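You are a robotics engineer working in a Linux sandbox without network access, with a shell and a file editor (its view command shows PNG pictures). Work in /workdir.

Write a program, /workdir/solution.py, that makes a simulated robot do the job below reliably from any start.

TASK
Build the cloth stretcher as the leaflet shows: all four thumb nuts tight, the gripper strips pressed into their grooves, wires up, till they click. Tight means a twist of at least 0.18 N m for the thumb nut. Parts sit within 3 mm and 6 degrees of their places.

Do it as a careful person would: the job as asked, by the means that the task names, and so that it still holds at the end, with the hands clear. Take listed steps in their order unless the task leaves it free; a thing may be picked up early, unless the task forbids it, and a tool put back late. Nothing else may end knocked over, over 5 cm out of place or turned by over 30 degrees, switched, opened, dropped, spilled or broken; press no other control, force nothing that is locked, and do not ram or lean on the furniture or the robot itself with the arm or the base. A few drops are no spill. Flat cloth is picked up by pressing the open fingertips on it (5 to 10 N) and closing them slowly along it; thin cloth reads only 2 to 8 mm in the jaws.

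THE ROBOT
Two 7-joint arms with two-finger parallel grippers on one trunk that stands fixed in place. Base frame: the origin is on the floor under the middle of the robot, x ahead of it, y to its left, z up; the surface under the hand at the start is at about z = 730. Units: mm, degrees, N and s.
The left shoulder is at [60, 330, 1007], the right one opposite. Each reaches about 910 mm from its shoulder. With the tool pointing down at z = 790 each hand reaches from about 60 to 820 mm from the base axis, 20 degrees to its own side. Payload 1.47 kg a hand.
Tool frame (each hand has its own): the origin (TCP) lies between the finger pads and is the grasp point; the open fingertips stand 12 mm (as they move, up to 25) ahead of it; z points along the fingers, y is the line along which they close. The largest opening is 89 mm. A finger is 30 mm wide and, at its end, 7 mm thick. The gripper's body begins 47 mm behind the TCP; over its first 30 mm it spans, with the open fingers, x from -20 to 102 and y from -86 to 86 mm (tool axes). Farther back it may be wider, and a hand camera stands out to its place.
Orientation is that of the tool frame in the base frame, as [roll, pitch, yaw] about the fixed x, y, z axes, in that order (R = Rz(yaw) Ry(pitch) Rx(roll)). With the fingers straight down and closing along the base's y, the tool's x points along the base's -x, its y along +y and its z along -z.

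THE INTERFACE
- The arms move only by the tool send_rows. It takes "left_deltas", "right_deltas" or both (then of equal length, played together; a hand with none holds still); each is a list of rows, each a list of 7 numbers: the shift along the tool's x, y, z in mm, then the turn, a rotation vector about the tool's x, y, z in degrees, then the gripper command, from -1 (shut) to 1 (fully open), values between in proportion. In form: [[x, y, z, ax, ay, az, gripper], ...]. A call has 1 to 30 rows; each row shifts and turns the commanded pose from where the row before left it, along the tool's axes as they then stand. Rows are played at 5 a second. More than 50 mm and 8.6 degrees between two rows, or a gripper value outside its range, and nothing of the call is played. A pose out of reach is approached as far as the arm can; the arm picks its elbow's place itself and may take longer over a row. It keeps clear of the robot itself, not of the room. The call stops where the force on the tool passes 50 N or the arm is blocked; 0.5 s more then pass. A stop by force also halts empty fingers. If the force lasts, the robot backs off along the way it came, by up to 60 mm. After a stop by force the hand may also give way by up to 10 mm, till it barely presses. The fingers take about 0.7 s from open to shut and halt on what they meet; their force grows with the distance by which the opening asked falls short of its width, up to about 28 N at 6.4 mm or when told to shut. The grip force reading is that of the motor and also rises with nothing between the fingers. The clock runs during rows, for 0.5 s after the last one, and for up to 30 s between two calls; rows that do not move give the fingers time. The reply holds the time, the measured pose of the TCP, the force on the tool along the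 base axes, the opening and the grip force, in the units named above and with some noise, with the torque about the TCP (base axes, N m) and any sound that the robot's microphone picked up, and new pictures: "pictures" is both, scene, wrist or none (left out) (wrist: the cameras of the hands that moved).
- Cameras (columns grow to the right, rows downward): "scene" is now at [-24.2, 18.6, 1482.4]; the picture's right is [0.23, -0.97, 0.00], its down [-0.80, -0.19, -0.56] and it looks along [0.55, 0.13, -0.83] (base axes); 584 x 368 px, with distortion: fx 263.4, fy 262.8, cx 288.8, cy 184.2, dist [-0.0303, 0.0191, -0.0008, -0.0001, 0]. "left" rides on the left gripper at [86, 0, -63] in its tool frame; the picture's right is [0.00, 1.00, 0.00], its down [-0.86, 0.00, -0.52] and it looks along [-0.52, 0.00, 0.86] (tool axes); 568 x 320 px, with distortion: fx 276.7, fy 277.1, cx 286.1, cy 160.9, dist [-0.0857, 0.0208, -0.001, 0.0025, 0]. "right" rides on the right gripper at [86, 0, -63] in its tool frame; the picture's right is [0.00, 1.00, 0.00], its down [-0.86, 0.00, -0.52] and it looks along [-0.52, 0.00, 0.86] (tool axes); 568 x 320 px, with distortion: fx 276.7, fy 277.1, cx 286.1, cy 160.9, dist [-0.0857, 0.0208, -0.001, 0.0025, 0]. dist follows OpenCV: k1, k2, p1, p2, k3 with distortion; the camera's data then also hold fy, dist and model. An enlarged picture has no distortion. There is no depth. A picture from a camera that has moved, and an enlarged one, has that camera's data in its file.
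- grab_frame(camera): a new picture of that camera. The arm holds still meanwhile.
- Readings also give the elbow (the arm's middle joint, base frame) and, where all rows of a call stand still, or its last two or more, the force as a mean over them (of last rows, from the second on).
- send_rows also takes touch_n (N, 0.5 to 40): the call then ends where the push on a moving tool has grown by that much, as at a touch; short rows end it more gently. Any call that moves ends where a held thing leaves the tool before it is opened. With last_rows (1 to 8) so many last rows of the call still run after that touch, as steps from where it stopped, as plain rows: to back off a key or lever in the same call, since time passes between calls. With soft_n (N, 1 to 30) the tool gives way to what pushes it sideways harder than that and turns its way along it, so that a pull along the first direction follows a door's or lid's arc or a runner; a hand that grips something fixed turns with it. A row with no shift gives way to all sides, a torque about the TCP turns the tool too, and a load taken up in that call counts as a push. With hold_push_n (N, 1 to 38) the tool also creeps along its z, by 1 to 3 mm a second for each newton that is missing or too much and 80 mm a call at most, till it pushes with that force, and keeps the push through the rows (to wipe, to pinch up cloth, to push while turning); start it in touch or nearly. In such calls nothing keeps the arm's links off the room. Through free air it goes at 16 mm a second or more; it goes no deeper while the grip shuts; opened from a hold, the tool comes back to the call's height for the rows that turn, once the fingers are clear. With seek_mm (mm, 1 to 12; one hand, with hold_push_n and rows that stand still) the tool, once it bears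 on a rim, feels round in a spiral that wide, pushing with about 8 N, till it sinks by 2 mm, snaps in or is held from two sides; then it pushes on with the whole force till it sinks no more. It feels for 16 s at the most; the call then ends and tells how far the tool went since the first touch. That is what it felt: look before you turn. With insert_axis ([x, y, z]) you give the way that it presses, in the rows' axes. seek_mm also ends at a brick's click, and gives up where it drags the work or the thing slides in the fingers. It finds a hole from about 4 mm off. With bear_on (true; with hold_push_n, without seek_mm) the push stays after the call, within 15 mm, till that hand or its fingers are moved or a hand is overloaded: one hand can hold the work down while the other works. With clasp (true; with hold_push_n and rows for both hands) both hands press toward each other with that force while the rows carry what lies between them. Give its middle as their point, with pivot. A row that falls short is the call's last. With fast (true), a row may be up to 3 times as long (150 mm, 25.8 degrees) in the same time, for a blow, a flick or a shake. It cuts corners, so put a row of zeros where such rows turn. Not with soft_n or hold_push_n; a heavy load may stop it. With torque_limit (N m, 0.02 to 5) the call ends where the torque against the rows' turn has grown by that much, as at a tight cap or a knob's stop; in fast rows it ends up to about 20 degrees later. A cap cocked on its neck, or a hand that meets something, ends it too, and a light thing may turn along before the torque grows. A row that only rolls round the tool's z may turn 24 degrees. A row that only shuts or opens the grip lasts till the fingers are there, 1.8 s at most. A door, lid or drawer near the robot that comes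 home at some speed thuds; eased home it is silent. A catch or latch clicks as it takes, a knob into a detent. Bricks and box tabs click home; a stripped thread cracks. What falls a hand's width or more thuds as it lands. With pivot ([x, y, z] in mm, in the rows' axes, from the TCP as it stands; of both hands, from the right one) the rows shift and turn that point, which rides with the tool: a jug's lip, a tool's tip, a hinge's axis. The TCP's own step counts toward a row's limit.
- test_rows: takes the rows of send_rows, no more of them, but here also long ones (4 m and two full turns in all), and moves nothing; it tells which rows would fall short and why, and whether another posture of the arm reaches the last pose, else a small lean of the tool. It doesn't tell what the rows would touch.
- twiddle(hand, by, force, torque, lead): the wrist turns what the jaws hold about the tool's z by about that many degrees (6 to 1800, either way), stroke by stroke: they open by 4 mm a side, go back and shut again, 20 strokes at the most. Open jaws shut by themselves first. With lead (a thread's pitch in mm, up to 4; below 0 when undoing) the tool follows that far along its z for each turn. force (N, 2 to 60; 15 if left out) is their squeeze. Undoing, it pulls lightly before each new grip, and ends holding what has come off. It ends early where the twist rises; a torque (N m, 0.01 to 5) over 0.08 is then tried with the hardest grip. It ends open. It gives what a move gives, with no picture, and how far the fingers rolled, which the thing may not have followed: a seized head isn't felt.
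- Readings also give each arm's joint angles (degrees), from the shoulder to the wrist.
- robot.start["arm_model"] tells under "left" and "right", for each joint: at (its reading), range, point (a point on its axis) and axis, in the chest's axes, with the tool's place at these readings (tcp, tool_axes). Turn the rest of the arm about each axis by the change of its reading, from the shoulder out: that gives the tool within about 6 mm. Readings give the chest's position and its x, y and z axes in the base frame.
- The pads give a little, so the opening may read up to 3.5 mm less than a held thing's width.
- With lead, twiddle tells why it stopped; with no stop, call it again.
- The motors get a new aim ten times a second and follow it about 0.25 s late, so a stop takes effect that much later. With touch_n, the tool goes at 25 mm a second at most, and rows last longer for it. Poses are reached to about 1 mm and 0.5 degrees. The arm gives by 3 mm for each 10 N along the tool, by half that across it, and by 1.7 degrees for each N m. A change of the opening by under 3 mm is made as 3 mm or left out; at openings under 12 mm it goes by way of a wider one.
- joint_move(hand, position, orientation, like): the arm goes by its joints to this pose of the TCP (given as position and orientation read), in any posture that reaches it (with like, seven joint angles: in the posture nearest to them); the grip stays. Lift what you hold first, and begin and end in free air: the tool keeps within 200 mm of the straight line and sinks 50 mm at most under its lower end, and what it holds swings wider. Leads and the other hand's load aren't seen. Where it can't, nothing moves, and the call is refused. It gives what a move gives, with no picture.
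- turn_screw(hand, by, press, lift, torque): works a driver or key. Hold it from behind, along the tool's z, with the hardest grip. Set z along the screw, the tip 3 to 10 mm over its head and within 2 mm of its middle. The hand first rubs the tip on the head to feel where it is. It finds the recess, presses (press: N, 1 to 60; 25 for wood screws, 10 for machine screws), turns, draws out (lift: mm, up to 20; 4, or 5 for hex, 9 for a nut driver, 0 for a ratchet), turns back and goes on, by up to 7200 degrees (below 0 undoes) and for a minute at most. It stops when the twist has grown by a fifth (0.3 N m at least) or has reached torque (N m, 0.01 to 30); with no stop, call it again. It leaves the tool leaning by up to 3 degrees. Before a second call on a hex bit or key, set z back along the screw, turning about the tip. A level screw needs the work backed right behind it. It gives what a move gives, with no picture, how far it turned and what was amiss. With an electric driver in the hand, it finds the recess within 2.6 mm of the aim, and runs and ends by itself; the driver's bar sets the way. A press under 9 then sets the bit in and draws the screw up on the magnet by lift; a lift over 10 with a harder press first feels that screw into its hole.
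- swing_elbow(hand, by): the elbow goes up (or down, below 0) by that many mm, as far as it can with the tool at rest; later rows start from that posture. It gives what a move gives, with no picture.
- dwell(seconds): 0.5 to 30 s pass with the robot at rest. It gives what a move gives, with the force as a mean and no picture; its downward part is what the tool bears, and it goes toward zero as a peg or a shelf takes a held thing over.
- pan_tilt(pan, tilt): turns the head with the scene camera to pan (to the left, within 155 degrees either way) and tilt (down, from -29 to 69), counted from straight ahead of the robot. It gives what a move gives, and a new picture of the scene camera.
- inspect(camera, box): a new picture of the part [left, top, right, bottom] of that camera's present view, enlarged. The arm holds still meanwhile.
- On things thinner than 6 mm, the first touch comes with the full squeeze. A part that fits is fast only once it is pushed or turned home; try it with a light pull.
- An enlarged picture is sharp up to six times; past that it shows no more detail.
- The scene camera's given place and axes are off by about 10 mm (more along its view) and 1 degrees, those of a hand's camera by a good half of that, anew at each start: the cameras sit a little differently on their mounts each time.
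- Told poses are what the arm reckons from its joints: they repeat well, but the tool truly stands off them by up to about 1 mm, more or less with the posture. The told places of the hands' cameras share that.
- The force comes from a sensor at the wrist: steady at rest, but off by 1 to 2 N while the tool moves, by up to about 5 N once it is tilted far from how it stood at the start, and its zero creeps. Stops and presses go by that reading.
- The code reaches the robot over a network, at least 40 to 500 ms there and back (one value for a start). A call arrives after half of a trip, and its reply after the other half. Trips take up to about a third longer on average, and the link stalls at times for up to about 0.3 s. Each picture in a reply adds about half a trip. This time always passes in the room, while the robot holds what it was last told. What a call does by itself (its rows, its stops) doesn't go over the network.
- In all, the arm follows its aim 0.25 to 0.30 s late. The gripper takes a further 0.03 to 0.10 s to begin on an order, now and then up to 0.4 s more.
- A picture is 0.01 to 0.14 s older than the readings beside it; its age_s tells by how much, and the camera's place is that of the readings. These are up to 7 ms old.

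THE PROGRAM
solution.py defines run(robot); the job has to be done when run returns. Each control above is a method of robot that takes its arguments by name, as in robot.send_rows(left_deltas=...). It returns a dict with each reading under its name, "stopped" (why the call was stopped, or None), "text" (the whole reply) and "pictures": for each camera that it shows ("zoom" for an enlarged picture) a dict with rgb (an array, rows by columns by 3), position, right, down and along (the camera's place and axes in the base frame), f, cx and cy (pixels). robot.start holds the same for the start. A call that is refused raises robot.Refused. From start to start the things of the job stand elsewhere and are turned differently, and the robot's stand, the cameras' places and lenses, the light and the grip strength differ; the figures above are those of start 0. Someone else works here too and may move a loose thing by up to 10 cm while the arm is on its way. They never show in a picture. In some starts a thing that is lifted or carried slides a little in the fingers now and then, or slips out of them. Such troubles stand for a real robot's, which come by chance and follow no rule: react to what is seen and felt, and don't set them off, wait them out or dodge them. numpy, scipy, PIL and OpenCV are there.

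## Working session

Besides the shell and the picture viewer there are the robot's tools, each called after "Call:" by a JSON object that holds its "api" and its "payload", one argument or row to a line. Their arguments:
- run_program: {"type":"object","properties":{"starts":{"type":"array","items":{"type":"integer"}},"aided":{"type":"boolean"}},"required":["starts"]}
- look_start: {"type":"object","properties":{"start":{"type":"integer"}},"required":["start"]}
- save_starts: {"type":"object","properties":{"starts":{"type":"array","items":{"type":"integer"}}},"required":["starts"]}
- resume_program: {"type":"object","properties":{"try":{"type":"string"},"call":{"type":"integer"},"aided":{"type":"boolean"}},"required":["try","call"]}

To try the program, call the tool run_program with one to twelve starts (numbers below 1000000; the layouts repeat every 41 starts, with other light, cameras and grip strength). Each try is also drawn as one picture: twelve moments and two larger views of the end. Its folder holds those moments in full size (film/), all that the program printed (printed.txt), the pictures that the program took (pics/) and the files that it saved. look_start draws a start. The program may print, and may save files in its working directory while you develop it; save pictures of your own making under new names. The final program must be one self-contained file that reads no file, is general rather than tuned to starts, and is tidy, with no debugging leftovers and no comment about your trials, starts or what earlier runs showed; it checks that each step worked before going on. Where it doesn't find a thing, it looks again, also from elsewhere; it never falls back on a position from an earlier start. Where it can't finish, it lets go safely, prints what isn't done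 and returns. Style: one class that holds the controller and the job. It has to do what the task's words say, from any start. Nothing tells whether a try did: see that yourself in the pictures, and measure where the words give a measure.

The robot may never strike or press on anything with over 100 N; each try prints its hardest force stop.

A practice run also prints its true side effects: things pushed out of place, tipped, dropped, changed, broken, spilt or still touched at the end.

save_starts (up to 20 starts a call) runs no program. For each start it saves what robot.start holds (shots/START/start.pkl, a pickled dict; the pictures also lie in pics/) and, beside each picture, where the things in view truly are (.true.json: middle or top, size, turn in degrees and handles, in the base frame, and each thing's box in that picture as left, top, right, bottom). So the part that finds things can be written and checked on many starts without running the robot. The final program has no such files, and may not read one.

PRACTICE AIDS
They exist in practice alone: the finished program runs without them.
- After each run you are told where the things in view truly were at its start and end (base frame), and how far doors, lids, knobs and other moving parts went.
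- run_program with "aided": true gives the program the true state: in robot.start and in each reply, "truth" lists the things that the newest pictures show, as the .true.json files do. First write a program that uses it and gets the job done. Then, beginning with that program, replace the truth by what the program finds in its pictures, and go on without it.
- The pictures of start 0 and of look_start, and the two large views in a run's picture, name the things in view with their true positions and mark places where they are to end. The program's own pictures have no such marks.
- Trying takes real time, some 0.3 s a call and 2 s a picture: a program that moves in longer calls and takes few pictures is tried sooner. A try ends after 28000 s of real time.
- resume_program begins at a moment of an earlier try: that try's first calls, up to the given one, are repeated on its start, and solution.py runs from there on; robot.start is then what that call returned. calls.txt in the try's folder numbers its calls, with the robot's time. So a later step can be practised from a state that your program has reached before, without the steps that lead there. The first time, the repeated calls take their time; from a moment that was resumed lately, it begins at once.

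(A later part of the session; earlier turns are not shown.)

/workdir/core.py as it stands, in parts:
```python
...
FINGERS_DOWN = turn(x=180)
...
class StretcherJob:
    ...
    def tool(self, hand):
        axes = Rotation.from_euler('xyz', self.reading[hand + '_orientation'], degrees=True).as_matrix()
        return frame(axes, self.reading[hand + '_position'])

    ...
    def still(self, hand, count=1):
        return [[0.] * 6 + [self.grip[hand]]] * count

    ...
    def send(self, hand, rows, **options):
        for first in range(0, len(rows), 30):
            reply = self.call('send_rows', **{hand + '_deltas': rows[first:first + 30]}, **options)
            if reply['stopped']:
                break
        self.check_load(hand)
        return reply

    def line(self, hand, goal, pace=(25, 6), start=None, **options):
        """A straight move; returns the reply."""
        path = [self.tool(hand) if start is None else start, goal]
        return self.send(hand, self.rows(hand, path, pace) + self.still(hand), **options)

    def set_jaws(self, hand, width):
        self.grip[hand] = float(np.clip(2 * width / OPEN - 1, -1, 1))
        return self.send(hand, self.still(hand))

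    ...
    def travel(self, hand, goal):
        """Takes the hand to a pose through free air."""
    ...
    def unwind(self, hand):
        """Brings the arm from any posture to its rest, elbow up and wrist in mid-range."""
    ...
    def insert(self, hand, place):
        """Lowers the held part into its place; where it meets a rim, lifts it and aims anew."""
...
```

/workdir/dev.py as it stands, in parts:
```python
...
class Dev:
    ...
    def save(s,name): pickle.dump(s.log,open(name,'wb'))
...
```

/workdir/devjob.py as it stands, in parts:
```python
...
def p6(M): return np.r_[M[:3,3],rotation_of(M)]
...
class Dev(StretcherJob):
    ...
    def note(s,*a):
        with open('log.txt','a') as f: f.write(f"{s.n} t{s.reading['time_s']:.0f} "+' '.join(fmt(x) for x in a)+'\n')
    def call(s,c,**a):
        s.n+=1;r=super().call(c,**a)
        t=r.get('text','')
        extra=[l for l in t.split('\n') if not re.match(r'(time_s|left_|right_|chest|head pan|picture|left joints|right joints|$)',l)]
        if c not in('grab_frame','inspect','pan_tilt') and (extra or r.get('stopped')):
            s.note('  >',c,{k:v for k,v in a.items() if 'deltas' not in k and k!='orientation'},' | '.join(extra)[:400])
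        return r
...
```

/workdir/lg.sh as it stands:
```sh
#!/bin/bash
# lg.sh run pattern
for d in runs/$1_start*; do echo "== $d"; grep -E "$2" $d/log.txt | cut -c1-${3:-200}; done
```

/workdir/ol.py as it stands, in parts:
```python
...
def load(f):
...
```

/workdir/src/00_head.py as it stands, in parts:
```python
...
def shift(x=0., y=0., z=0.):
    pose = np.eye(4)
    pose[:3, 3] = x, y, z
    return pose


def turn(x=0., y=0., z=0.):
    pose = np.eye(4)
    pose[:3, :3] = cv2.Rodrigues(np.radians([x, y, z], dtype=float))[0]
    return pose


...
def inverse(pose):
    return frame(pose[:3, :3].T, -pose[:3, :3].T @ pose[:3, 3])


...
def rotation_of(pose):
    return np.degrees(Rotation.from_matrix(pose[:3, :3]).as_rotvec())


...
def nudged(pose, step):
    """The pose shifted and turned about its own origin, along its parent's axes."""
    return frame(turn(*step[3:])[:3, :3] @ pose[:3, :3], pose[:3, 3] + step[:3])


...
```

Call:
{"api": "run_program", "payload": {
  "starts": [1,4,0,8]
}}

```text
start 1: the program ran to its end; ended at 255 s after 182 calls; force stops 0; side effects: gf rail1 is still touched; picture: runs/011_start1/film.png
truly, at the start (base frame, mm): side cheek middle [452.0, -238.0, 788.0], turned 0.0 degrees; side cheek middle [452.0, -292.0, 788.0], turned 0.0 degrees; brace middle [431.0, 111.0, 756.0], turned -4.0 degrees; cross rail middle [620.0, 286.0, 747.0], turned -117.0 degrees; cross rail middle [497.0, 268.0, 747.0], turned -90.0 degrees; side rail middle [422.0, 268.0, 747.0], turned -90.0 degrees; side rail middle [347.0, 268.0, 747.0], turned -90.0 degrees; thumb nut middle [279.0, -164.0, 745.0], turned 41.0 degrees; thumb nut middle [285.0, -413.0, 745.0], turned -169.0 degrees; thumb nut middle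 [285.0, -272.0, 745.0], turned 180.0 degrees; thumb nut middle [260.0, -331.0, 737.0], turned 75.0 degrees; gripper strip middle [457.0, -353.0, 746.0], turned -2.0 degrees; gripper strip middle [521.0, -391.0, 746.0], turned 2.0 degrees; gripper strip middle [641.0, -540.0, 738.0], turned -139.0 degrees; gripper strip middle [353.0, -551.0, 743.0], turned -75.0 degrees; stretcher base middle [462.0, -60.0, 747.0], turned -90.0 degrees
truly, at the end (base frame, mm): side cheek middle [462.0, 40.0, 796.0], turned 0.0 degrees; side cheek middle [462.0, -160.0, 796.0], turned 0.0 degrees; brace middle [462.0, -61.0, 775.0], turned -90.0 degrees; cross rail middle [361.0, -59.0, 863.0], turned 90.0 degrees; cross rail middle [563.0, -60.0, 825.0], turned 90.0 degrees; side rail middle [422.0, 268.0, 747.0], turned -90.0 degrees; side rail middle [347.0, 268.0, 747.0], turned -90.0 degrees; thumb nut middle [279.0, -164.0, 745.0], turned 41.0 degrees; thumb nut middle [285.0, -413.0, 745.0], turned -169.0 degrees; thumb nut middle [285.0, -272.0, 745.0], turned 180.0 degrees; thumb nut middle [260.0, -331.0, 737.0], turned 75.0 degrees; gripper strip middle [457.0, -353.0, 746.0], turned -2.0 degrees; gripper strip middle [521.0, -391.0, 746.0], turned 2.0 degrees; gripper strip middle [641.0, -540.0, 738.0], turned -139.0 degrees; gripper strip middle [353.0, -551.0, 743.0], turned -75.0 degrees; stretcher base middle [462.0, -60.0, 747.0], turned -90.0 degrees
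FAIL no free way for the arm

start 4: the program ran to its end; ended at 258 s after 148 calls; force stops 0; side effects: gf rail2 is still touched; picture: runs/011_start4/film.png
truly, at the start (base frame, mm): side cheek middle [552.0, -138.0, 788.0], turned 0.0 degrees; side cheek middle [552.0, -192.0, 788.0], turned 0.0 degrees; brace middle [552.0, 211.0, 756.0], turned 0.0 degrees; cross rail middle [672.0, 368.0, 747.0], turned -90.0 degrees; cross rail middle [597.0, 368.0, 747.0], turned -90.0 degrees; side rail middle [511.0, 377.0, 747.0], turned 86.0 degrees; side rail middle [447.0, 368.0, 747.0], turned -90.0 degrees; thumb nut middle [408.0, -171.0, 745.0], turned 106.0 degrees; thumb nut middle [586.0, -338.0, 745.0], turned -66.0 degrees; thumb nut middle [764.0, -250.0, 737.0], turned 111.0 degrees; thumb nut middle [403.0, -364.0, 745.0], turned 1.0 degrees; gripper strip middle [640.0, -248.0, 746.0], turned 0.0 degrees; gripper strip middle [640.0, -298.0, 746.0], turned 0.0 degrees; gripper strip middle [464.0, -248.0, 746.0], turned 0.0 degrees; gripper strip middle [809.0, -387.0, 738.0], turned 136.0 degrees; stretcher base middle [562.0, 40.0, 747.0], turned -90.0 degrees
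truly, at the end (base frame, mm): side cheek middle [562.0, -60.0, 796.0], turned 0.0 degrees; side cheek middle [562.0, 140.0, 796.0], turned 0.0 degrees; brace middle [563.0, 40.0, 775.0], turned 90.0 degrees; cross rail middle [672.0, 368.0, 747.0], turned -90.0 degrees; cross rail middle [463.0, 40.0, 867.0], turned 91.0 degrees; side rail middle [511.0, 377.0, 747.0], turned 86.0 degrees; side rail middle [447.0, 368.0, 747.0], turned -90.0 degrees; thumb nut middle [408.0, -171.0, 745.0], turned 106.0 degrees; thumb nut middle [586.0, -338.0, 745.0], turned -66.0 degrees; thumb nut middle [764.0, -250.0, 737.0], turned 111.0 degrees; thumb nut middle [403.0, -364.0, 745.0], turned 1.0 degrees; gripper strip middle [640.0, -248.0, 746.0], turned 0.0 degrees; gripper strip middle [640.0, -298.0, 746.0], turned 0.0 degrees; gripper strip middle [464.0, -248.0, 746.0], turned 0.0 degrees; gripper strip middle [809.0, -387.0, 738.0], turned 136.0 degrees; stretcher base middle [562.0, 40.0, 747.0], turned -90.0 degrees
FAIL no free way for the arm

start 0: the program ran to its end; ended at 275 s after 215 calls; force stops 0; side effects: gf brace is still touched; picture: runs/011_start0/film.png
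truly, at the start (base frame, mm): side cheek middle [552.0, -38.0, 788.0], turned 0.0 degrees; side cheek middle [552.0, -92.0, 788.0], turned 0.0 degrees; brace middle [552.0, 311.0, 756.0], turned 0.0 degrees; cross rail middle [672.0, 468.0, 747.0], turned -90.0 degrees; cross rail middle [597.0, 468.0, 747.0], turned -90.0 degrees; side rail middle [522.0, 468.0, 747.0], turned -90.0 degrees; side rail middle [408.0, 487.0, 747.0], turned 84.0 degrees; thumb nut middle [667.0, -357.0, 737.0], turned 74.0 degrees; thumb nut middle [451.0, -151.0, 745.0], turned 92.0 degrees; thumb nut middle [762.0, -256.0, 737.0], turned -173.0 degrees; thumb nut middle [704.0, -299.0, 745.0], turned -172.0 degrees; gripper strip middle [640.0, -148.0, 746.0], turned 0.0 degrees; gripper strip middle [640.0, -198.0, 746.0], turned 0.0 degrees; gripper strip middle [401.0, -320.0, 745.0], turned -113.0 degrees; gripper strip middle [408.0, -152.0, 746.0], turned -93.0 degrees; stretcher base middle [562.0, 140.0, 747.0], turned -90.0 degrees
truly, at the end (base frame, mm): side cheek middle [564.0, 239.0, 797.0], turned 0.0 degrees; side cheek middle [564.0, 40.0, 796.0], turned 0.0 degrees; brace middle [564.0, 136.0, 823.0], turned 90.0 degrees; cross rail middle [672.0, 468.0, 747.0], turned -90.0 degrees; cross rail middle [597.0, 468.0, 747.0], turned -90.0 degrees; side rail middle [522.0, 468.0, 747.0], turned -90.0 degrees; side rail middle [408.0, 487.0, 747.0], turned 84.0 degrees; thumb nut middle [451.0, -151.0, 745.0], turned 92.0 degrees; thumb nut middle [762.0, -256.0, 737.0], turned -173.0 degrees; thumb nut middle [704.0, -299.0, 745.0], turned -172.0 degrees; gripper strip middle [640.0, -148.0, 746.0], turned 0.0 degrees; gripper strip middle [640.0, -198.0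, 746.0], turned 0.0 degrees; gripper strip middle [401.0, -320.0, 745.0], turned -114.0 degrees; gripper strip middle [408.0, -152.0, 746.0], turned -93.0 degrees; stretcher base middle [563.0, 140.0, 747.0], turned -90.0 degrees; parts board middle [552.0, 140.0, 740.0], turned -90.0 degrees
FAIL the brace does not go into its place

start 8: the program ran to its end; ended at 103 s after 69 calls; force stops 0; side effects: none; picture: runs/011_start8/film.png
truly, at the start (base frame, mm): side cheek middle [402.0, -188.0, 788.0], turned 0.0 degrees; side cheek middle [402.0, -242.0, 788.0], turned 0.0 degrees; brace middle [402.0, 161.0, 756.0], turned 0.0 degrees; cross rail middle [598.0, 287.0, 746.0], turned 6.0 degrees; cross rail middle [447.0, 318.0, 747.0], turned -90.0 degrees; side rail middle [372.0, 318.0, 747.0], turned -90.0 degrees; side rail middle [297.0, 318.0, 747.0], turned -90.0 degrees; thumb nut middle [503.0, -467.0, 741.0], turned -167.0 degrees; thumb nut middle [335.0, -376.0, 745.0], turned -118.0 degrees; thumb nut middle [706.0, -322.0, 737.0], turned 2.0 degrees; thumb nut middle [616.0, -306.0, 737.0], turned -135.0 degrees; gripper strip middle [490.0, -298.0, 746.0], turned 0.0 degrees; gripper strip middle [455.0, -345.0, 746.0], turned 168.0 degrees; gripper strip middle [210.0, -221.0, 738.0], turned 88.0 degrees; gripper strip middle [390.0, -482.0, 743.0], turned 157.0 degrees; stretcher base middle [412.0, -10.0, 747.0], turned -90.0 degrees
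truly, at the end (base frame, mm): side cheek middle [412.0, 90.0, 796.0], turned 0.0 degrees; side cheek middle [402.0, -242.0, 788.0], turned 0.0 degrees; brace middle [402.0, 161.0, 756.0], turned 0.0 degrees; cross rail middle [598.0, 287.0, 746.0], turned 6.0 degrees; cross rail middle [447.0, 318.0, 747.0], turned -90.0 degrees; side rail middle [372.0, 318.0, 747.0], turned -90.0 degrees; side rail middle [297.0, 318.0, 747.0], turned -90.0 degrees; thumb nut middle [335.0, -376.0, 745.0], turned -118.0 degrees; thumb nut middle [616.0, -306.0, 737.0], turned -135.0 degrees; gripper strip middle [490.0, -298.0, 746.0], turned 0.0 degrees; gripper strip middle [455.0, -345.0, 746.0], turned 168.0 degrees; gripper strip middle [210.0, -221.0, 738.0], turned 88.0 degrees; gripper strip middle [390.0, -482.0, 743.0], turned 157.0 degrees; stretcher base middle [412.0, -10.0, 747.0], turned -90.0 degrees; parts board middle [402.0, -10.0, 740.0], turned -90.0 degrees; stretcher leaflet middle [745.0, 16.0, 863.0], turned -78.0 degrees
FAIL the right hand does not reach its goal
```

```bash
cd /workdir && ./lg.sh 011 'off|insert|ADD' 230 | sed 's/  */ /g; s/cpu.*//' | head -120
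```

```text
== runs/011_start0
39 t42 ADD cheek 
58 t76 off [-0.14 -0.38 0.08 -0.47 0.32 -0.19]
59 t78 insert 0 0 0.48 [-0.14 0.64 0.48 0.03 0.13 -0.19] [ 0. 0. -1.3] (0.00 -0.05 0.00)
64 t81 ADD cheek 
85 t112 off [ 0.41 -0.12 0.36 0.05 -0. -0.09]
86 t114 insert 0 0 8.96 [ 0.1 -0.21 8.96 0.05 -0. -0.09] [ 0. 0.3 -1.3] (-0.01 0.05 0.02)
92 t118 off [ 0.55 0.7 0.06 0.03 -0.16 -0.01]
93 t120 insert 0 0 9.56 [ 0.34 0.51 9.56 0.03 -0.16 -0.01] [ 0. -0.2 -1.4] (0.04 0.06 0.01)
99 t124 off [-0.11 -0.02 -0.05 0.01 -0.08 -0.01]
100 t126 insert 0.60 0 9.25 [-0.31 0.18 9.25 0.01 -0.08 -0.01] [ 0. 0.1 -1.3] (0.04 0.05 0.05)
106 t130 off [ 0.06 0.53 0.09 -0.01 0.12 0.42]
107 t133 insert -0.60 0 0.84 [ 0.16 0.34 0.84 -0.01 0.02 0.22] [-0.3 0.5 0.8] (0.04 0.28 -0.01)
112 t136 ADD brace 
150 t196 off [ 0.21 0.09 0.18 0.09 0.14 -0.02]
151 t197 insert 0 0 42.08 [ 0.48 -1.56 42.08 -0.01 0.04 -0.02] [-0.1 0.4 0.6] (-0.03 0.01 0.01)
157 t202 off [-0.13 0.34 0.72 0.18 -0.19 0.14]
158 t206 insert 0 0 19.42 [-0.6 0.39 19.42 0.08 -0.09 0.14] [-0.5 -0.2 0.5] (-0.09 0.00 0.02)
164 t212 off [ 0.03 0.69 0.53 -0.06 -0.38 -0.06]
165 t214 insert 0.60 0 35.53 [-0.86 0.73 35.53 0.03 0.22 0.04] [-3. -0.4 -0.6] (-0.09 0.08 0.04)
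171 t218 off [ 1.46 0.28 1.71 -0.18 -0.43 0.14]
172 t222 insert -0.60 0 23.31 [-1.5 0.55 23.31 0.01 -0.03 0.24] [-2.8 0.9 -1.7] (-0.05 0.10 0.03)
178 t228 off [ 0.81 -0.52 1. -0.15 -0.4 0.11]
179 t230 insert 0 0.60 32.50 [ 0.5 -0.55 32.5 -0.15 0.1 0.11] [-3.7 -0.2 -1.6] (-0.14 0.07 0.29)
185 t235 off [ 0.96 0.56 0.59 -0.01 -0.63 0.04]
186 t237 insert 0 -0.60 35.29 [-0.35 0.54 35.29 0.19 0.17 -0.05] [-2.6 0.7 -0.6] (-0.12 0.07 0.33)
192 t242 off [-0.65 -2.94 -0.94 -0.25 0.06 -1.01]
193 t244 insert 1.20 0 41.65 [ 0.45 -1.55 41.65 -0.35 -0.04 -0.71] [-0.6 0.6 0.1] (-0.03 0.05 0.03)
199 t248 off [-0.32 0.67 0.28 -0.15 -0.16 0.19]
200 t253 insert -1.20 0 19.38 [ 0.08 0.5 19.38 -0.15 -0.16 0.19] [0.2 0.2 0.4] (-0.10 0.07 0.00)
206 t258 off [-1.16 -1.02 -1.07 0.07 -0.11 -0.02]
207 t263 insert 0 1.20 19.73 [-0.37 -0.66 19.73 -0.03 0.09 -0.23] [0. 0.2 0.5] (-0.12 0.00 0.08)
213 t268 off [ 0.24 1.38 -1.19 0.26 -0.07 0.4 ]
214 t273 insert 0 -1.20 18.52 [ 1.01 1.54 18.51 0.16 0.03 0.4 ] [-2.3 0.8 -1.3] (-0.06 0.06 0.22)
215 t275 Traceback (most recent call last): File "solution.py", line 11, in run for _ in PLACES[kind]: j.add(kind) ~~~~~^^^^^^ File "/workdir/devjob.py", line 66, in add s.keep('add',[]);s.note('ADD',kind,'
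== runs/011_start1
40 t43 ADD cheek 
61 t83 off [-0.1 0.49 -0.04 -0.24 -0.03 0.28]
62 t86 insert 0 0 0.43 [-0.61 0.04 0.43 -0.24 0.47 0.18] [-0.1 0.4 -2.5] (0.00 0.01 -0.03)
67 t89 ADD cheek 
87 t116 off [-0.29 0.69 -0.68 -0.14 0.05 0.32]
88 t118 insert 0 0 8.12 [-0.47 0.1 8.12 -0.14 0.05 0.32] [-0.2 0.2 -2.6] (0.03 0.00 -0.02)
94 t122 off [ 0.03 0.13 0.19 0.3 -0.03 -0.06]
95 t125 insert 0 0 0.30 [ 0.03 -0.34 0.3 -0.2 -0.03 0.04] [-0.1 0.1 -2.2] (-0.02 0.03 0.06)
100 t128 ADD brace 
137 t184 off [ 0.07 0.32 0.15 -0.08 0.09 0.17]
138 t191 insert 0 0 1.45 [ 1.08 -0.21 1.44 0.02 -0.2 -0.23] [-0.7 -0.2 -0.6] (0.01 0.02 0.20)
143 t194 ADD cross rail 
162 t223 off [ 0.16 -0.53 -0.14 -0.14 0.12 -0.22]
163 t229 insert 0 0 0.15 [ 0.25 0.11 0.15 0.16 -0.28 0.08] [-0.4 -0.5 0.4] (0.04 -0.04 -0.02)
168 t232 ADD cross rail 
182 t255 Traceback (most recent call last): File "solution.py", line 11, in run for _ in PLACES[kind]: j.add(kind) ~~~~~^^^^^^ File "/workdir/devjob.py", line 66, in add s.keep('add',[]);s.note('ADD',kind,'
== runs/011_start4
39 t50 ADD cheek 
59 t97 off [-0.04 -0.7 -0.77 -0.4 -0.35 -0.03]
60 t100 insert 0 0 0.45 [-0.27 -0.07 0.45 0.1 0.15 -0.03] [ 0.2 -0.2 -1.8] (0.03 -0.01 0.00)
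65 t103 ADD cheek 
84 t136 off [ 0.07 -0.27 0.1 -0.37 0. 0. ]
85 t139 insert 0 0 0.16 [-0.34 -0.25 0.16 0.13 0.11 0. ] [ 0.2 -0.2 -1.7] (0.02 0.07 -0.01)
90 t143 ADD brace 
128 t218 off [-0.02 -0.34 0.66 -0.05 0.37 -0.22]
130 t226 insert 0 0 0.88 [ 0.28 -0.07 0.88 0.04 0.07 -0.02] [-0.1 0.2 0.2] (-0.03 0.01 0.02)
135 t230 ADD cross rail 
148 t257 Traceback (most recent call last): File "solution.py", line 11, in run for _ in PLACES[kind]: j.add(kind) ~~~~~^^^^^^ File "/workdir/devjob.py", line 66, in add s.keep('add',[]);s.note('ADD',kind,'
== runs/011_start8
38 t46 ADD cheek 
56 t86 off [ 0.43 0.38 0.01 -0.21 -0.14 -0.14]
57 t89 insert 0 0 0.69 [ 0.32 0.3 0.69 0.29 0.26 -0.14] [ 0.1 -0.1 -2.1] (0.04 -0.03 0.01)
62 t92 ADD cheek 
69 t103 Traceback (most recent call last): File "solution.py", line 11, in run for _ in PLACES[kind]: j.add(kind) ~~~~~^^^^^^ File "/workdir/devjob.py", line 66, in add s.keep('add',[]);s.note('ADD',kind,'
```

```bash
cd /workdir && cp solution.py sol_main.py && cat > solution.py <<'E'
import sys
sys.path.insert(0,'/workdir')
from devjob import *
def run(robot):
    j=Dev(robot)
    h='left'
    j.unwind(h)
    j.travel(h,shift(560,240,900)@FINGERS_DOWN)
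    j.send(h,j.still(h,5))
    T0=j.tool(h)
    def show(tag): j.note(tag,inverse(T0)@j.tool(h),j.reading['left_joint angles'] if 'left_joint angles' in j.reading else [k for k in j.reading if 'joint' in k])
    for ax,st,n in ((3,.1,10),(3,-.1,10),(5,.1,8),(1,.2,8),(1,-.2,8),(0,.2,6)):
        for k in range(n):
            r=[0.]*6+[1.];r[ax]=st
            j.send(h,[r]+j.still(h));show(f'ax{ax} {st}')
    j.send(h,[[0,0,3,0,0,0,1.]]*5+j.still(h));show('down15')
    for k in range(3): j.send(h,j.still(h));show('still')
    for k in range(6): j.send(h,[[0,0,3,0,0,0,1.]]+j.still(h));show('down3')
E
```

```text
(no output)
```

Call:
{"api": "run_program", "payload": {
  "starts": [0]
}}

```text
start 0: the program ran to its end; ended at 71 s after 65 calls; force stops 0; side effects: none; picture: runs/012_start0/film.png
truly, at the start (base frame, mm): side cheek middle [552.0, -38.0, 788.0], turned 0.0 degrees; side cheek middle [552.0, -92.0, 788.0], turned 0.0 degrees; brace middle [552.0, 311.0, 756.0], turned 0.0 degrees; cross rail middle [672.0, 468.0, 747.0], turned -90.0 degrees; cross rail middle [597.0, 468.0, 747.0], turned -90.0 degrees; side rail middle [522.0, 468.0, 747.0], turned -90.0 degrees; side rail middle [408.0, 487.0, 747.0], turned 84.0 degrees; thumb nut middle [667.0, -357.0, 737.0], turned 74.0 degrees; thumb nut middle [451.0, -151.0, 745.0], turned 92.0 degrees; thumb nut middle [762.0, -256.0, 737.0], turned -173.0 degrees; thumb nut middle [704.0, -299.0, 745.0], turned -172.0 degrees; gripper strip middle [640.0, -148.0, 746.0], turned 0.0 degrees; gripper strip middle [640.0, -198.0, 746.0], turned 0.0 degrees; gripper strip middle [401.0, -320.0, 745.0], turned -113.0 degrees; gripper strip middle [408.0, -152.0, 746.0],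 turned -93.0 degrees; stretcher base middle [562.0, 140.0, 747.0], turned -90.0 degrees
truly, at the end (base frame, mm): side cheek middle [552.0, -38.0, 788.0], turned 0.0 degrees; side cheek middle [552.0, -92.0, 788.0], turned 0.0 degrees; brace middle [552.0, 311.0, 756.0], turned 0.0 degrees; cross rail middle [672.0, 468.0, 747.0], turned -90.0 degrees; cross rail middle [597.0, 468.0, 747.0], turned -90.0 degrees; side rail middle [522.0, 468.0, 747.0], turned -90.0 degrees; side rail middle [408.0, 487.0, 747.0], turned 84.0 degrees; thumb nut middle [667.0, -357.0, 737.0], turned 74.0 degrees; thumb nut middle [451.0, -151.0, 745.0], turned 92.0 degrees; thumb nut middle [762.0, -256.0, 737.0], turned -173.0 degrees; thumb nut middle [704.0, -299.0, 745.0], turned -172.0 degrees; gripper strip middle [640.0, -148.0, 746.0], turned 0.0 degrees; gripper strip middle [640.0, -198.0, 746.0], turned 0.0 degrees; gripper strip middle [401.0, -320.0, 745.0], turned -113.0 degrees; gripper strip middle [408.0, -152.0, 746.0], turned -93.0 degrees; stretcher base middle [562.0, 140.0, 747.0], turned -90.0 degrees
```

```bash
cd /workdir && sed 's/  */ /g' runs/012_start0/log.txt | cut -c1-150
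```

```text
6 t11 ax3 0.1 [0. 0. 0. 0. 0. 0.] (-8.90 12.10 20.00 114.30 -5.00 54.50 13.80)
7 t12 ax3 0.1 [-0.1 -0. -0. 0. 0. 0. ] (-8.90 12.10 20.00 114.30 -5.00 54.50 13.80)
8 t13 ax3 0.1 [-0. 0.1 0. 0.5 -0.1 0. ] (-8.60 12.20 20.00 114.00 -5.60 54.80 14.30)
9 t14 ax3 0.1 [-0. 0.1 0. 0.5 -0.1 0. ] (-8.60 12.20 20.00 114.00 -5.60 54.80 14.30)
10 t15 ax3 0.1 [-0. 0.1 0. 0.5 -0.1 0. ] (-8.60 12.20 20.00 114.00 -5.60 54.80 14.30)
11 t16 ax3 0.1 [-0. 0.1 0. 0.5 -0.1 0. ] (-8.60 12.20 20.00 114.00 -5.60 54.80 14.30)
12 t17 ax3 0.1 [-0. 0.1 0. 0.5 -0.1 0. ] (-8.60 12.20 20.00 114.00 -5.60 54.80 14.30)
13 t18 ax3 0.1 [-0. 0.1 0. 0.5 -0.1 0. ] (-8.60 12.20 20.00 114.00 -5.60 54.80 14.30)
14 t19 ax3 0.1 [ 0.1 0.2 0. 1. -0.3 0. ] (-8.30 12.40 19.90 113.80 -6.10 55.10 14.80)
15 t20 ax3 0.1 [-0. 0.2 -0.1 1. -0.2 0. ] (-8.30 12.40 19.90 113.80 -6.10 55.10 14.80)
16 t21 ax3 -0.1 [-0. 0.2 0. 1. -0.2 0. ] (-8.30 12.40 19.90 113.80 -6.10 55.10 14.80)
17 t22 ax3 -0.1 [-0. 0.2 0. 1. -0.2 0. ] (-8.30 12.40 19.90 113.80 -6.10 55.10 14.80)
18 t23 ax3 -0.1 [-0. 0.2 0. 1. -0.2 0. ] (-8.30 12.40 19.90 113.80 -6.10 55.10 14.80)
19 t24 ax3 -0.1 [-0. 0.1 -0.1 0.5 -0.1 0. ] (-8.60 12.20 20.00 114.00 -5.60 54.80 14.30)
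20 t25 ax3 -0.1 [-0. 0.1 -0.1 0.5 -0.1 0. ] (-8.60 12.20 20.00 114.00 -5.60 54.80 14.30)
21 t26 ax3 -0.1 [-0. 0.1 -0.1 0.5 -0.1 0. ] (-8.60 12.20 20.00 114.00 -5.60 54.80 14.30)
22 t27 ax3 -0.1 [-0. 0.1 -0.1 0.5 -0.1 0. ] (-8.60 12.20 20.00 114.00 -5.60 54.80 14.30)
23 t28 ax3 -0.1 [-0. 0.1 -0.1 0.5 -0.1 0. ] (-8.60 12.20 20.00 114.00 -5.60 54.80 14.30)
24 t29 ax3 -0.1 [ 0. 0. -0.1 0. 0. 0. ] (-8.80 12.10 20.00 114.30 -5.00 54.50 13.80)
25 t30 ax3 -0.1 [ 0. 0. -0.1 0. 0. 0. ] (-8.80 12.10 20.00 114.30 -5.00 54.50 13.80)
26 t31 ax5 0.1 [ 0. 0. -0.1 0. 0. 0. ] (-8.80 12.10 20.00 114.30 -5.00 54.50 13.80)
27 t32 ax5 0.1 [ 0. 0. -0.1 0. 0. 0. ] (-8.80 12.10 20.00 114.30 -5.00 54.50 13.80)
28 t33 ax5 0.1 [ 0. 0. -0.1 0. 0. 0. ] (-8.80 12.10 20.00 114.30 -5.00 54.50 13.80)
29 t34 ax5 0.1 [ 0. 0. -0.1 -0. -0. 0.5] (-8.90 12.10 20.10 114.30 -5.00 54.50 13.30)
30 t35 ax5 0.1 [ 0. 0. -0.1 -0. -0. 0.5] (-8.90 12.10 20.10 114.30 -5.00 54.50 13.30)
31 t36 ax5 0.1 [ 0. 0. -0.1 -0. -0. 0.5] (-8.90 12.10 20.10 114.30 -5.00 54.50 13.30)
32 t37 ax5 0.1 [ 0. 0. -0.1 -0. -0. 0.5] (-8.90 12.10 20.10 114.30 -5.00 54.50 13.30)
33 t38 ax5 0.1 [ 0. 0. -0.1 -0. -0. 0.5] (-8.90 12.10 20.10 114.30 -5.00 54.50 13.30)
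34 t39 ax1 0.2 [ 0. 0. -0.1 -0. -0. 0.5] (-8.90 12.10 20.10 114.30 -5.00 54.50 13.30)
35 t40 ax1 0.2 [ 0. 0. -0.1 -0. -0. 0.5] (-8.90 12.10 20.10 114.30 -5.00 54.50 13.30)
36 t41 ax1 0.2 [ 0. 0. -0.1 -0. -0. 0.5] (-8.90 12.10 20.10 114.30 -5.00 54.50 13.30)
37 t42 ax1 0.2 [ 0.2 1.2 0. -0. -0. 0.5] (-8.80 12.20 20.10 114.20 -5.00 54.50 13.40)
38 t43 ax1 0.2 [ 0.1 1.1 0. -0. -0. 0.5] (-8.80 12.20 20.10 114.20 -5.00 54.50 13.40)
39 t44 ax1 0.2 [ 0.1 1.1 0. -0. -0. 0.5] (-8.80 12.20 20.10 114.20 -5.00 54.50 13.40)
40 t45 ax1 0.2 [ 0.1 1.1 0. -0. -0. 0.5] (-8.80 12.20 20.10 114.20 -5.00 54.50 13.40)
41 t46 ax1 0.2 [ 0.1 1.1 0. -0. -0. 0.5] (-8.80 12.20 20.10 114.20 -5.00 54.50 13.40)
42 t47 ax1 -0.2 [ 0.1 1.1 0. -0. -0. 0.5] (-8.80 12.20 20.10 114.20 -5.00 54.50 13.40)
43 t48 ax1 -0.2 [ 0.1 1.1 0. -0. -0. 0.5] (-8.80 12.20 20.10 114.20 -5.00 54.50 13.40)
44 t49 ax1 -0.2 [ 0.1 1.1 0. -0. -0. 0.5] (-8.80 12.20 20.10 114.20 -5.00 54.50 13.40)
45 t50 ax1 -0.2 [ 0.1 1.1 0. -0. -0. 0.5] (-8.80 12.20 20.10 114.20 -5.00 54.50 13.40)
46 t51 ax1 -0.2 [ 0.1 1.1 0. -0. -0. 0.5] (-8.80 12.20 20.10 114.20 -5.00 54.50 13.40)
47 t52 ax1 -0.2 [-0.1 -0. 0.1 -0. -0. 0.5] (-8.90 12.10 20.00 114.30 -5.00 54.50 13.30)
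48 t53 ax1 -0.2 [-0.1 0.1 0.1 -0. -0. 0.5] (-8.90 12.10 20.00 114.30 -5.00 54.50 13.30)
49 t54 ax1 -0.2 [-0.1 0.1 0.1 -0. -0. 0.5] (-8.90 12.10 20.00 114.30 -5.00 54.50 13.30)
50 t55 ax0 0.2 [-0.1 0.1 0.1 -0. -0. 0.5] (-8.90 12.10 20.00 114.30 -5.00 54.50 13.30)
51 t56 ax0 0.2 [-0.1 0.1 0.1 -0. -0. 0.5] (-8.90 12.10 20.00 114.30 -5.00 54.50 13.30)
52 t57 ax0 0.2 [ 1. -0.1 -0.1 -0. -0. 0.5] (-8.90 12.30 20.00 114.00 -5.10 54.50 13.30)
53 t58 ax0 0.2 [ 1. 0. -0.1 -0. -0. 0.5] (-8.90 12.20 20.00 114.00 -5.10 54.50 13.30)
54 t59 ax0 0.2 [ 1. 0. -0.1 -0. -0. 0.5] (-8.90 12.20 20.00 114.00 -5.00 54.50 13.30)
55 t60 ax0 0.2 [ 1. 0. -0.1 -0. -0. 0.5] (-8.90 12.20 20.00 114.00 -5.10 54.50 13.30)
56 t62 down15 [ 0.9 -0.02 14.9 -0. -0. 0.5 ] (-8.60 13.50 19.80 115.10 -5.70 52.30 13.70)
57 t63 still [ 0.9 -0.02 14.7 -0. -0. 0.5 ] (-8.60 13.50 19.80 115.10 -5.70 52.30 13.70)
58 t64 still [ 0.9 -0.02 14.8 -0. -0. 0.5 ] (-8.60 13.50 19.80 115.10 -5.70 52.30 13.70)
59 t64 still [ 0.9 -0.02 14.8 -0. -0. 0.5 ] (-8.60 13.50 19.80 115.10 -5.70 52.30 13.70)
60 t66 down3 [ 1. -0.03 18. -0. -0. 0.5 ] (-8.60 13.80 19.70 115.30 -5.80 51.90 13.80)
61 t66 down3 [ 1.1 -0.03 20.8 -0. -0. 0.5 ] (-8.50 14.00 19.70 115.50 -5.90 51.50 13.90)
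62 t68 down3 [ 1. 0.16 23.9 -0. -0. 0.5 ] (-8.50 14.30 19.60 115.70 -6.00 51.00 14.00)
63 t68 down3 [ 1. 0.25 26.9 -0. -0. 0.5 ] (-8.40 14.50 19.60 115.90 -6.20 50.60 14.10)
64 t70 down3 [ 1.2 0.05 29.8 0.1 -0. 0.5 ] (-8.40 14.90 19.50 116.00 -6.30 50.20 14.20)
65 t71 down3 [ 1.3 0.14 32.9 0.1 -0. 0.5 ] (-8.30 15.20 19.40 116.10 -6.50 49.70 14.30)
```

```bash
cd /workdir && cat > solution.py <<'E'
import sys
sys.path.insert(0,'/workdir')
from devjob import *
def run(robot):
    j=Dev(robot)
    h='left'
    j.unwind(h)
    j.travel(h,shift(560,240,900)@FINGERS_DOWN)
    j.send(h,j.still(h,5))
    T0=j.tool(h)
    rng=np.random.default_rng(1)
    for up,ang in ((3,1.3),(4,2.4)):
      for k in range(5):
        goal=nudged(T0,rng.normal(size=6)*(1,1,1,.4,.4,.4))
        for it in range(2):
            rows=j.rows(h,[j.tool(h),shift(z=up)@goal@turn(x=ang)],(50,8),False)+j.rows(h,[shift(z=up)@goal@turn(x=ang),goal],(50,8),False)
            j.send(h,rows+j.still(h));j.note(up,it,inverse(goal)@j.tool(h))
        j.line(h,shift(z=-8)@goal,(1.5,2),start=goal,touch_n=5);j.note('   down',inverse(goal)@j.tool(h))
    j.set_jaws(h,0)
    j.travel(h,shift(562,140,790)@FINGERS_DOWN)
    r=j.line(h,shift(562,140,770)@FINGERS_DOWN,(1.5,2),touch_n=4);j.note(r['text'])
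    r=j.call('dwell',seconds=.5);j.note(r['text'])
    j.line(h,shift(562,140,890)@FINGERS_DOWN)
E
```

```text
(no output)
```

Call:
{"api": "run_program", "payload": {
  "starts": [0]
}}

```text
start 0: the program ran to its end; ended at 65 s after 40 calls; force stops 0; side effects: none; picture: runs/013_start0/film.png
truly, at the start (base frame, mm): side cheek middle [552.0, -38.0, 788.0], turned 0.0 degrees; side cheek middle [552.0, -92.0, 788.0], turned 0.0 degrees; brace middle [552.0, 311.0, 756.0], turned 0.0 degrees; cross rail middle [672.0, 468.0, 747.0], turned -90.0 degrees; cross rail middle [597.0, 468.0, 747.0], turned -90.0 degrees; side rail middle [522.0, 468.0, 747.0], turned -90.0 degrees; side rail middle [408.0, 487.0, 747.0], turned 84.0 degrees; thumb nut middle [667.0, -357.0, 737.0], turned 74.0 degrees; thumb nut middle [451.0, -151.0, 745.0], turned 92.0 degrees; thumb nut middle [762.0, -256.0, 737.0], turned -173.0 degrees; thumb nut middle [704.0, -299.0, 745.0], turned -172.0 degrees; gripper strip middle [640.0, -148.0, 746.0], turned 0.0 degrees; gripper strip middle [640.0, -198.0, 746.0], turned 0.0 degrees; gripper strip middle [401.0, -320.0, 745.0], turned -113.0 degrees; gripper strip middle [408.0, -152.0, 746.0], turned -93.0 degrees; stretcher base middle [562.0, 140.0, 747.0], turned -90.0 degrees
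truly, at the end (base frame, mm): side cheek middle [552.0, -38.0, 788.0], turned 0.0 degrees; side cheek middle [552.0, -92.0, 788.0], turned 0.0 degrees; brace middle [552.0, 311.0, 756.0], turned 0.0 degrees; cross rail middle [672.0, 468.0, 747.0], turned -90.0 degrees; cross rail middle [597.0, 468.0, 747.0], turned -90.0 degrees; side rail middle [522.0, 468.0, 747.0], turned -90.0 degrees; side rail middle [408.0, 487.0, 747.0], turned 84.0 degrees; thumb nut middle [667.0, -357.0, 737.0], turned 74.0 degrees; thumb nut middle [451.0, -151.0, 745.0], turned 92.0 degrees; thumb nut middle [762.0, -256.0, 737.0], turned -173.0 degrees; thumb nut middle [704.0, -299.0, 745.0], turned -171.0 degrees; gripper strip middle [640.0, -148.0, 746.0], turned 0.0 degrees; gripper strip middle [640.0, -198.0, 746.0], turned 0.0 degrees; gripper strip middle [401.0, -320.0, 745.0], turned -113.0 degrees; gripper strip middle [408.0, -152.0, 746.0], turned -93.0 degrees; stretcher base middle [562.0, 140.0, 747.0], turned -90.0 degrees
```

```bash
cd /workdir && sed 's/  */ /g' runs/013_start0/log.txt | cut -c1-750
```

```text
6 t11 3 0 [ 0.16 -0.48 0.32 0.22 0.16 -0.02]
7 t12 3 1 [-0.65 0.12 -0.36 0.12 -0.24 0.07]
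8 t14 down [-0.4 0.34 7.54 0.12 -0.24 0.07]
9 t16 3 0 [ 0.34 0.28 -0.34 -0.12 0.11 -0.38]
10 t17 3 1 [ 0.24 -0.12 0.26 0.08 0.01 0.12]
11 t19 down [0.14 0.38 7.86 0.08 0.01 0.12]
12 t20 3 0 [-0.26 -0.46 -0.28 -0.04 0.02 0.28]
13 t21 3 1 [ 0.34 -0.06 0.52 -0.14 0.12 -0.32]
14 t24 down [ 0.04 -0.14 8.82 -0.14 0.12 -0.32]
15 t25 3 0 [ 0.28 0.45 -0.29 -0.09 -0.18 0.2 ]
16 t26 3 1 [-0.12 -0.06 0.21 0. -0.08 -0.3 ]
17 t28 down [-0.24 -0.19 8.51 0. -0.08 -0.3 ]
18 t29 3 0 [ 0.21 -0.08 -0.78 0.17 0.18 0.49]
19 t31 3 1 [-0.59 0.41 0.53 -0.03 -0.31 -0.11]
20 t33 down [-0.18 0.37 8.43 -0.03 -0.31 -0.11]
21 t34 4 0 [ 0.08 -0.01 0.12 0.08 0.35 -0.24]
22 t35 4 1 [-0.22 -0.02 -0.38 -0.12 0.05 -0.13]
23 t37 down [-0.78 0.18 8.02 -0.12 0.05 -0.13]
24 t39 4 0 [ 0.82 0.05 -0.73 -0.04 -0.29 0.13]
25 t40 4 1 [-0.38 -0.25 -0.54 0.05 0.11 0.23]
26 t42 down [-0.26 -0.56 8.47 0.05 0.11 0.23]
27 t43 4 0 [ 0.07 0.46 -1. -0.14 -0.09 -0.2 ]
28 t44 4 1 [ 0.07 -0.35 0.8 0.16 0.01 -0. ]
29 t47 down [-0.03 -0.05 9.3 0.16 0.01 -0. ]
30 t48 4 0 [-0.1 -0.2 -1.08 -0.07 0.19 0.1 ]
31 t49 4 1 [ 0.01 0.09 0.42 -0.17 -0.11 -0.1 ]
32 t51 down [ 0.05 -0.17 8.02 -0.17 -0.11 -0.1 ]
33 t52 4 0 [0.32 0.63 0.02 0.21 0.2 0.07]
34 t54 4 1 [ 0.02 -0.77 0.01 0.01 -0.2 0.07]
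35 t56 down [-0.25 -0.09 7.91 0.11 -0.2 0.07]
38 t62 > send_rows {'touch_n': 4} stopped in row 11 (left hand): the force on the tool changed by as much as was asked; the commanded pose now lies on the row's line, as far along as the tool got
38 t62 time_s: 61.6 left_position: [561.9, 139.9, 779.9] left_orientation: [179.9, -0.1, 0.0] left_ft_force: [-0.3, 0.2, 0.8] left_torque: [0.01, -0.01, 0.0] left_grip_width: 0.0 left_gripper_force: 22.8 left_joint angles: [2.3, 29.3, 19.6, 112.5, -14.7, 40.4, 30.7] left_elbow: [246.0, 304.8, 1237.9] right_position: [382.7, -84.0, 1069.2] right_orientation: [-180.0, 0.0, 179.9] right_ft_force: [0.0, 0.6, 0.4] right_torque: [-0.09, 0.0, -0.01] right_grip_width: 89.0 right_gripper_force: 0.1 right_joint angles: [45.8, -14.4, -7.4, 115.0, -1.8, 79.2, -140.9] right_elbow: [48.9, -351.0, 1304.0] left joints allow a turn about the tool's z of: [230.0, -190.0] chest position: [0.0, -0.1, 1007.0] chest axes: [[1.0, 0.0, 0.0], [0.0, 1.0, 0.0], [0.0,
39 t63 time_s: 62.6 left_position: [561.9, 139.8, 779.9] left_orientation: [179.9, -0.2, -0.1] left_ft_force: [-0.1, 0.0, 0.4] left_mean force: [-0.11, 0.13, 0.53] left_torque: [0.02, -0.01, 0.0] left_grip_width: 0.0 left_gripper_force: 22.9 left_joint angles: [2.3, 29.3, 19.6, 112.6, -14.7, 40.3, 30.8] left_elbow: [246.0, 304.8, 1237.9] right_position: [382.7, -84.0, 1069.2] right_orientation: [-180.0, 0.0, 179.9] right_ft_force: [0.1, 0.4, 0.2] right_mean force: [0.11, 0.45, 0.15] right_torque: [-0.05, 0.0, -0.01] right_grip_width: 89.0 right_gripper_force: 0.0 right_joint angles: [45.8, -14.4, -7.4, 115.0, -1.8, 79.2, -140.9] right_elbow: [48.9, -351.0, 1304.0] chest position: [0.0, -0.1, 1007.0] chest axes: [[1.0, 0.0, 0.0], [0.0, 1.0, 
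```

```bash
cd /workdir && cat > solution.py <<'E'
import sys
sys.path.insert(0,'/workdir')
from devjob import *
def run(robot):
    j=Dev(robot)
    h='left'
    j.unwind(h)
    j.travel(h,shift(560,240,900)@FINGERS_DOWN)
    j.send(h,j.still(h,5))
    T0=j.tool(h);C=np.eye(4);out=[]
    rng=np.random.default_rng(1)
    for mode,s,n in ((0,(1,1,1,0,0,0),70),(1,(0,0,0,.5,.5,.5),70),(2,(5,5,5,0,0,0),25),(3,(0,0,0,2,2,2),25),(4,(4,4,4,2,2,2),25)):
        for k in range(n):
            v=rng.uniform(-1.5,1.5,6)*s;G=shift(*v[:3])@turn(*v[3:]);d=inverse(C)@G;C=G
            j.send(h,[[*d[:3,3].tolist(),*rotation_of(d).tolist(),1.]]+j.still(h))
            out.append(np.r_[mode,p6(C),p6(inverse(T0)@j.tool(h)),j.reading['left_joint angles']])
    np.save('q.npy',out)
E
```

```text
(no output)
```

Call:
{"api": "run_program", "payload": {
  "starts": [0]
}}

```text
start 0: the program ran to its end; ended at 226 s after 220 calls; force stops 0; side effects: none; picture: runs/014_start0/film.png
truly, at the start (base frame, mm): side cheek middle [552.0, -38.0, 788.0], turned 0.0 degrees; side cheek middle [552.0, -92.0, 788.0], turned 0.0 degrees; brace middle [552.0, 311.0, 756.0], turned 0.0 degrees; cross rail middle [672.0, 468.0, 747.0], turned -90.0 degrees; cross rail middle [597.0, 468.0, 747.0], turned -90.0 degrees; side rail middle [522.0, 468.0, 747.0], turned -90.0 degrees; side rail middle [408.0, 487.0, 747.0], turned 84.0 degrees; thumb nut middle [667.0, -357.0, 737.0], turned 74.0 degrees; thumb nut middle [451.0, -151.0, 745.0], turned 92.0 degrees; thumb nut middle [762.0, -256.0, 737.0], turned -173.0 degrees; thumb nut middle [704.0, -299.0, 745.0], turned -172.0 degrees; gripper strip middle [640.0, -148.0, 746.0], turned 0.0 degrees; gripper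 strip middle [640.0, -198.0, 746.0], turned 0.0 degrees; gripper strip middle [401.0, -320.0, 745.0], turned -113.0 degrees; gripper strip middle [408.0, -152.0, 746.0], turned -93.0 degrees; stretcher base middle [562.0, 140.0, 747.0], turned -90.0 degrees
truly, at the end (base frame, mm): side cheek middle [552.0, -38.0, 788.0], turned 0.0 degrees; side cheek middle [552.0, -92.0, 788.0], turned 0.0 degrees; brace middle [552.0, 311.0, 756.0], turned 0.0 degrees; cross rail middle [672.0, 468.0, 747.0], turned -90.0 degrees; cross rail middle [597.0, 468.0, 747.0], turned -90.0 degrees; side rail middle [522.0, 468.0, 747.0], turned -90.0 degrees; side rail middle [408.0, 487.0, 747.0], turned 84.0 degrees; thumb nut middle [667.0, -357.0, 737.0], turned 74.0 degrees; thumb nut middle [451.0, -151.0, 745.0], turned 92.0 degrees; thumb nut middle [762.0, -256.0, 737.0], turned -173.0 degrees; thumb nut middle [704.0, -299.0, 745.0], turned -172.0 degrees; gripper strip middle [640.0, -148.0, 746.0], turned 0.0 degrees; gripper strip middle [640.0, -198.0, 746.0], turned 0.0 degrees; gripper strip middle [401.0, -320.0, 745.0], turned -113.0 degrees; gripper strip middle [408.0, -152.0, 746.0], turned -93.0 degrees; stretcher base middle [562.0, 140.0, 747.0], turned -90.0 degrees
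```

```bash
cd /workdir && cat > t9.py <<'E'
import numpy as np,cv2
np.set_printoptions(precision=2,suppress=True,linewidth=190)
q=np.load('runs/014_start0/q.npy');ims=[]
def plot(x,y,s,t):
    im=np.full((300,300,3),255,np.uint8);cv2.line(im,(150,0),(150,300),(200,200,200));cv2.line(im,(0,150),(300,150),(200,200,200))
    for a,b in zip(x,y): cv2.circle(im,(int(150+a/s*140),int(150-b/s*140)),2,(200,0,0),-1)
    cv2.putText(im,t+f' +-{s}',(3,14),0,.45,(0,0,0));cv2.rectangle(im,(0,0),(299,299),(0,0,0));return im
for m,o,s in ((0,0,2.5),(1,3,1.25)):
    a=q[q[:,0]==m];c,y=a[:,1+o:4+o],a[:,7+o:10+o]
    ims.append(np.hstack([plot(y[:,0],y[:,1],s,'meas x,y'),plot(y[:,0],y[:,2],s,'meas x,z')]+[plot(c[:,k],y[:,k],s,'cmd vs meas') for k in range(3)]))
cv2.imwrite('v/a.png',np.vstack(ims))
for m in range(5):
    a=q[q[:,0]==m];e=a[:,7:13]-a[:,1:7];print(m,e.mean(0),e.std(0))
E
python t9.py
```

```text
0 [ 0.04  0.19 -0.11  0.    0.    0.  ] [0.27 0.3  0.33 0.   0.   0.  ]
1 [ 0.13  0.34 -0.01  0.06  0.02 -0.09] [0.2  0.22 0.36 0.14 0.16 0.13]
2 [ 0.14  0.34  0.1  -0.01 -0.1  -0.28] [0.24 0.3  0.27 0.03 0.   0.04]
3 [ 0.42  0.06 -0.1   0.09  0.04 -0.05] [0.28 0.34 0.25 0.12 0.15 0.15]
4 [ 0.22  0.03 -0.16  0.07  0.03 -0.16] [0.26 0.25 0.29 0.16 0.13 0.14]
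```

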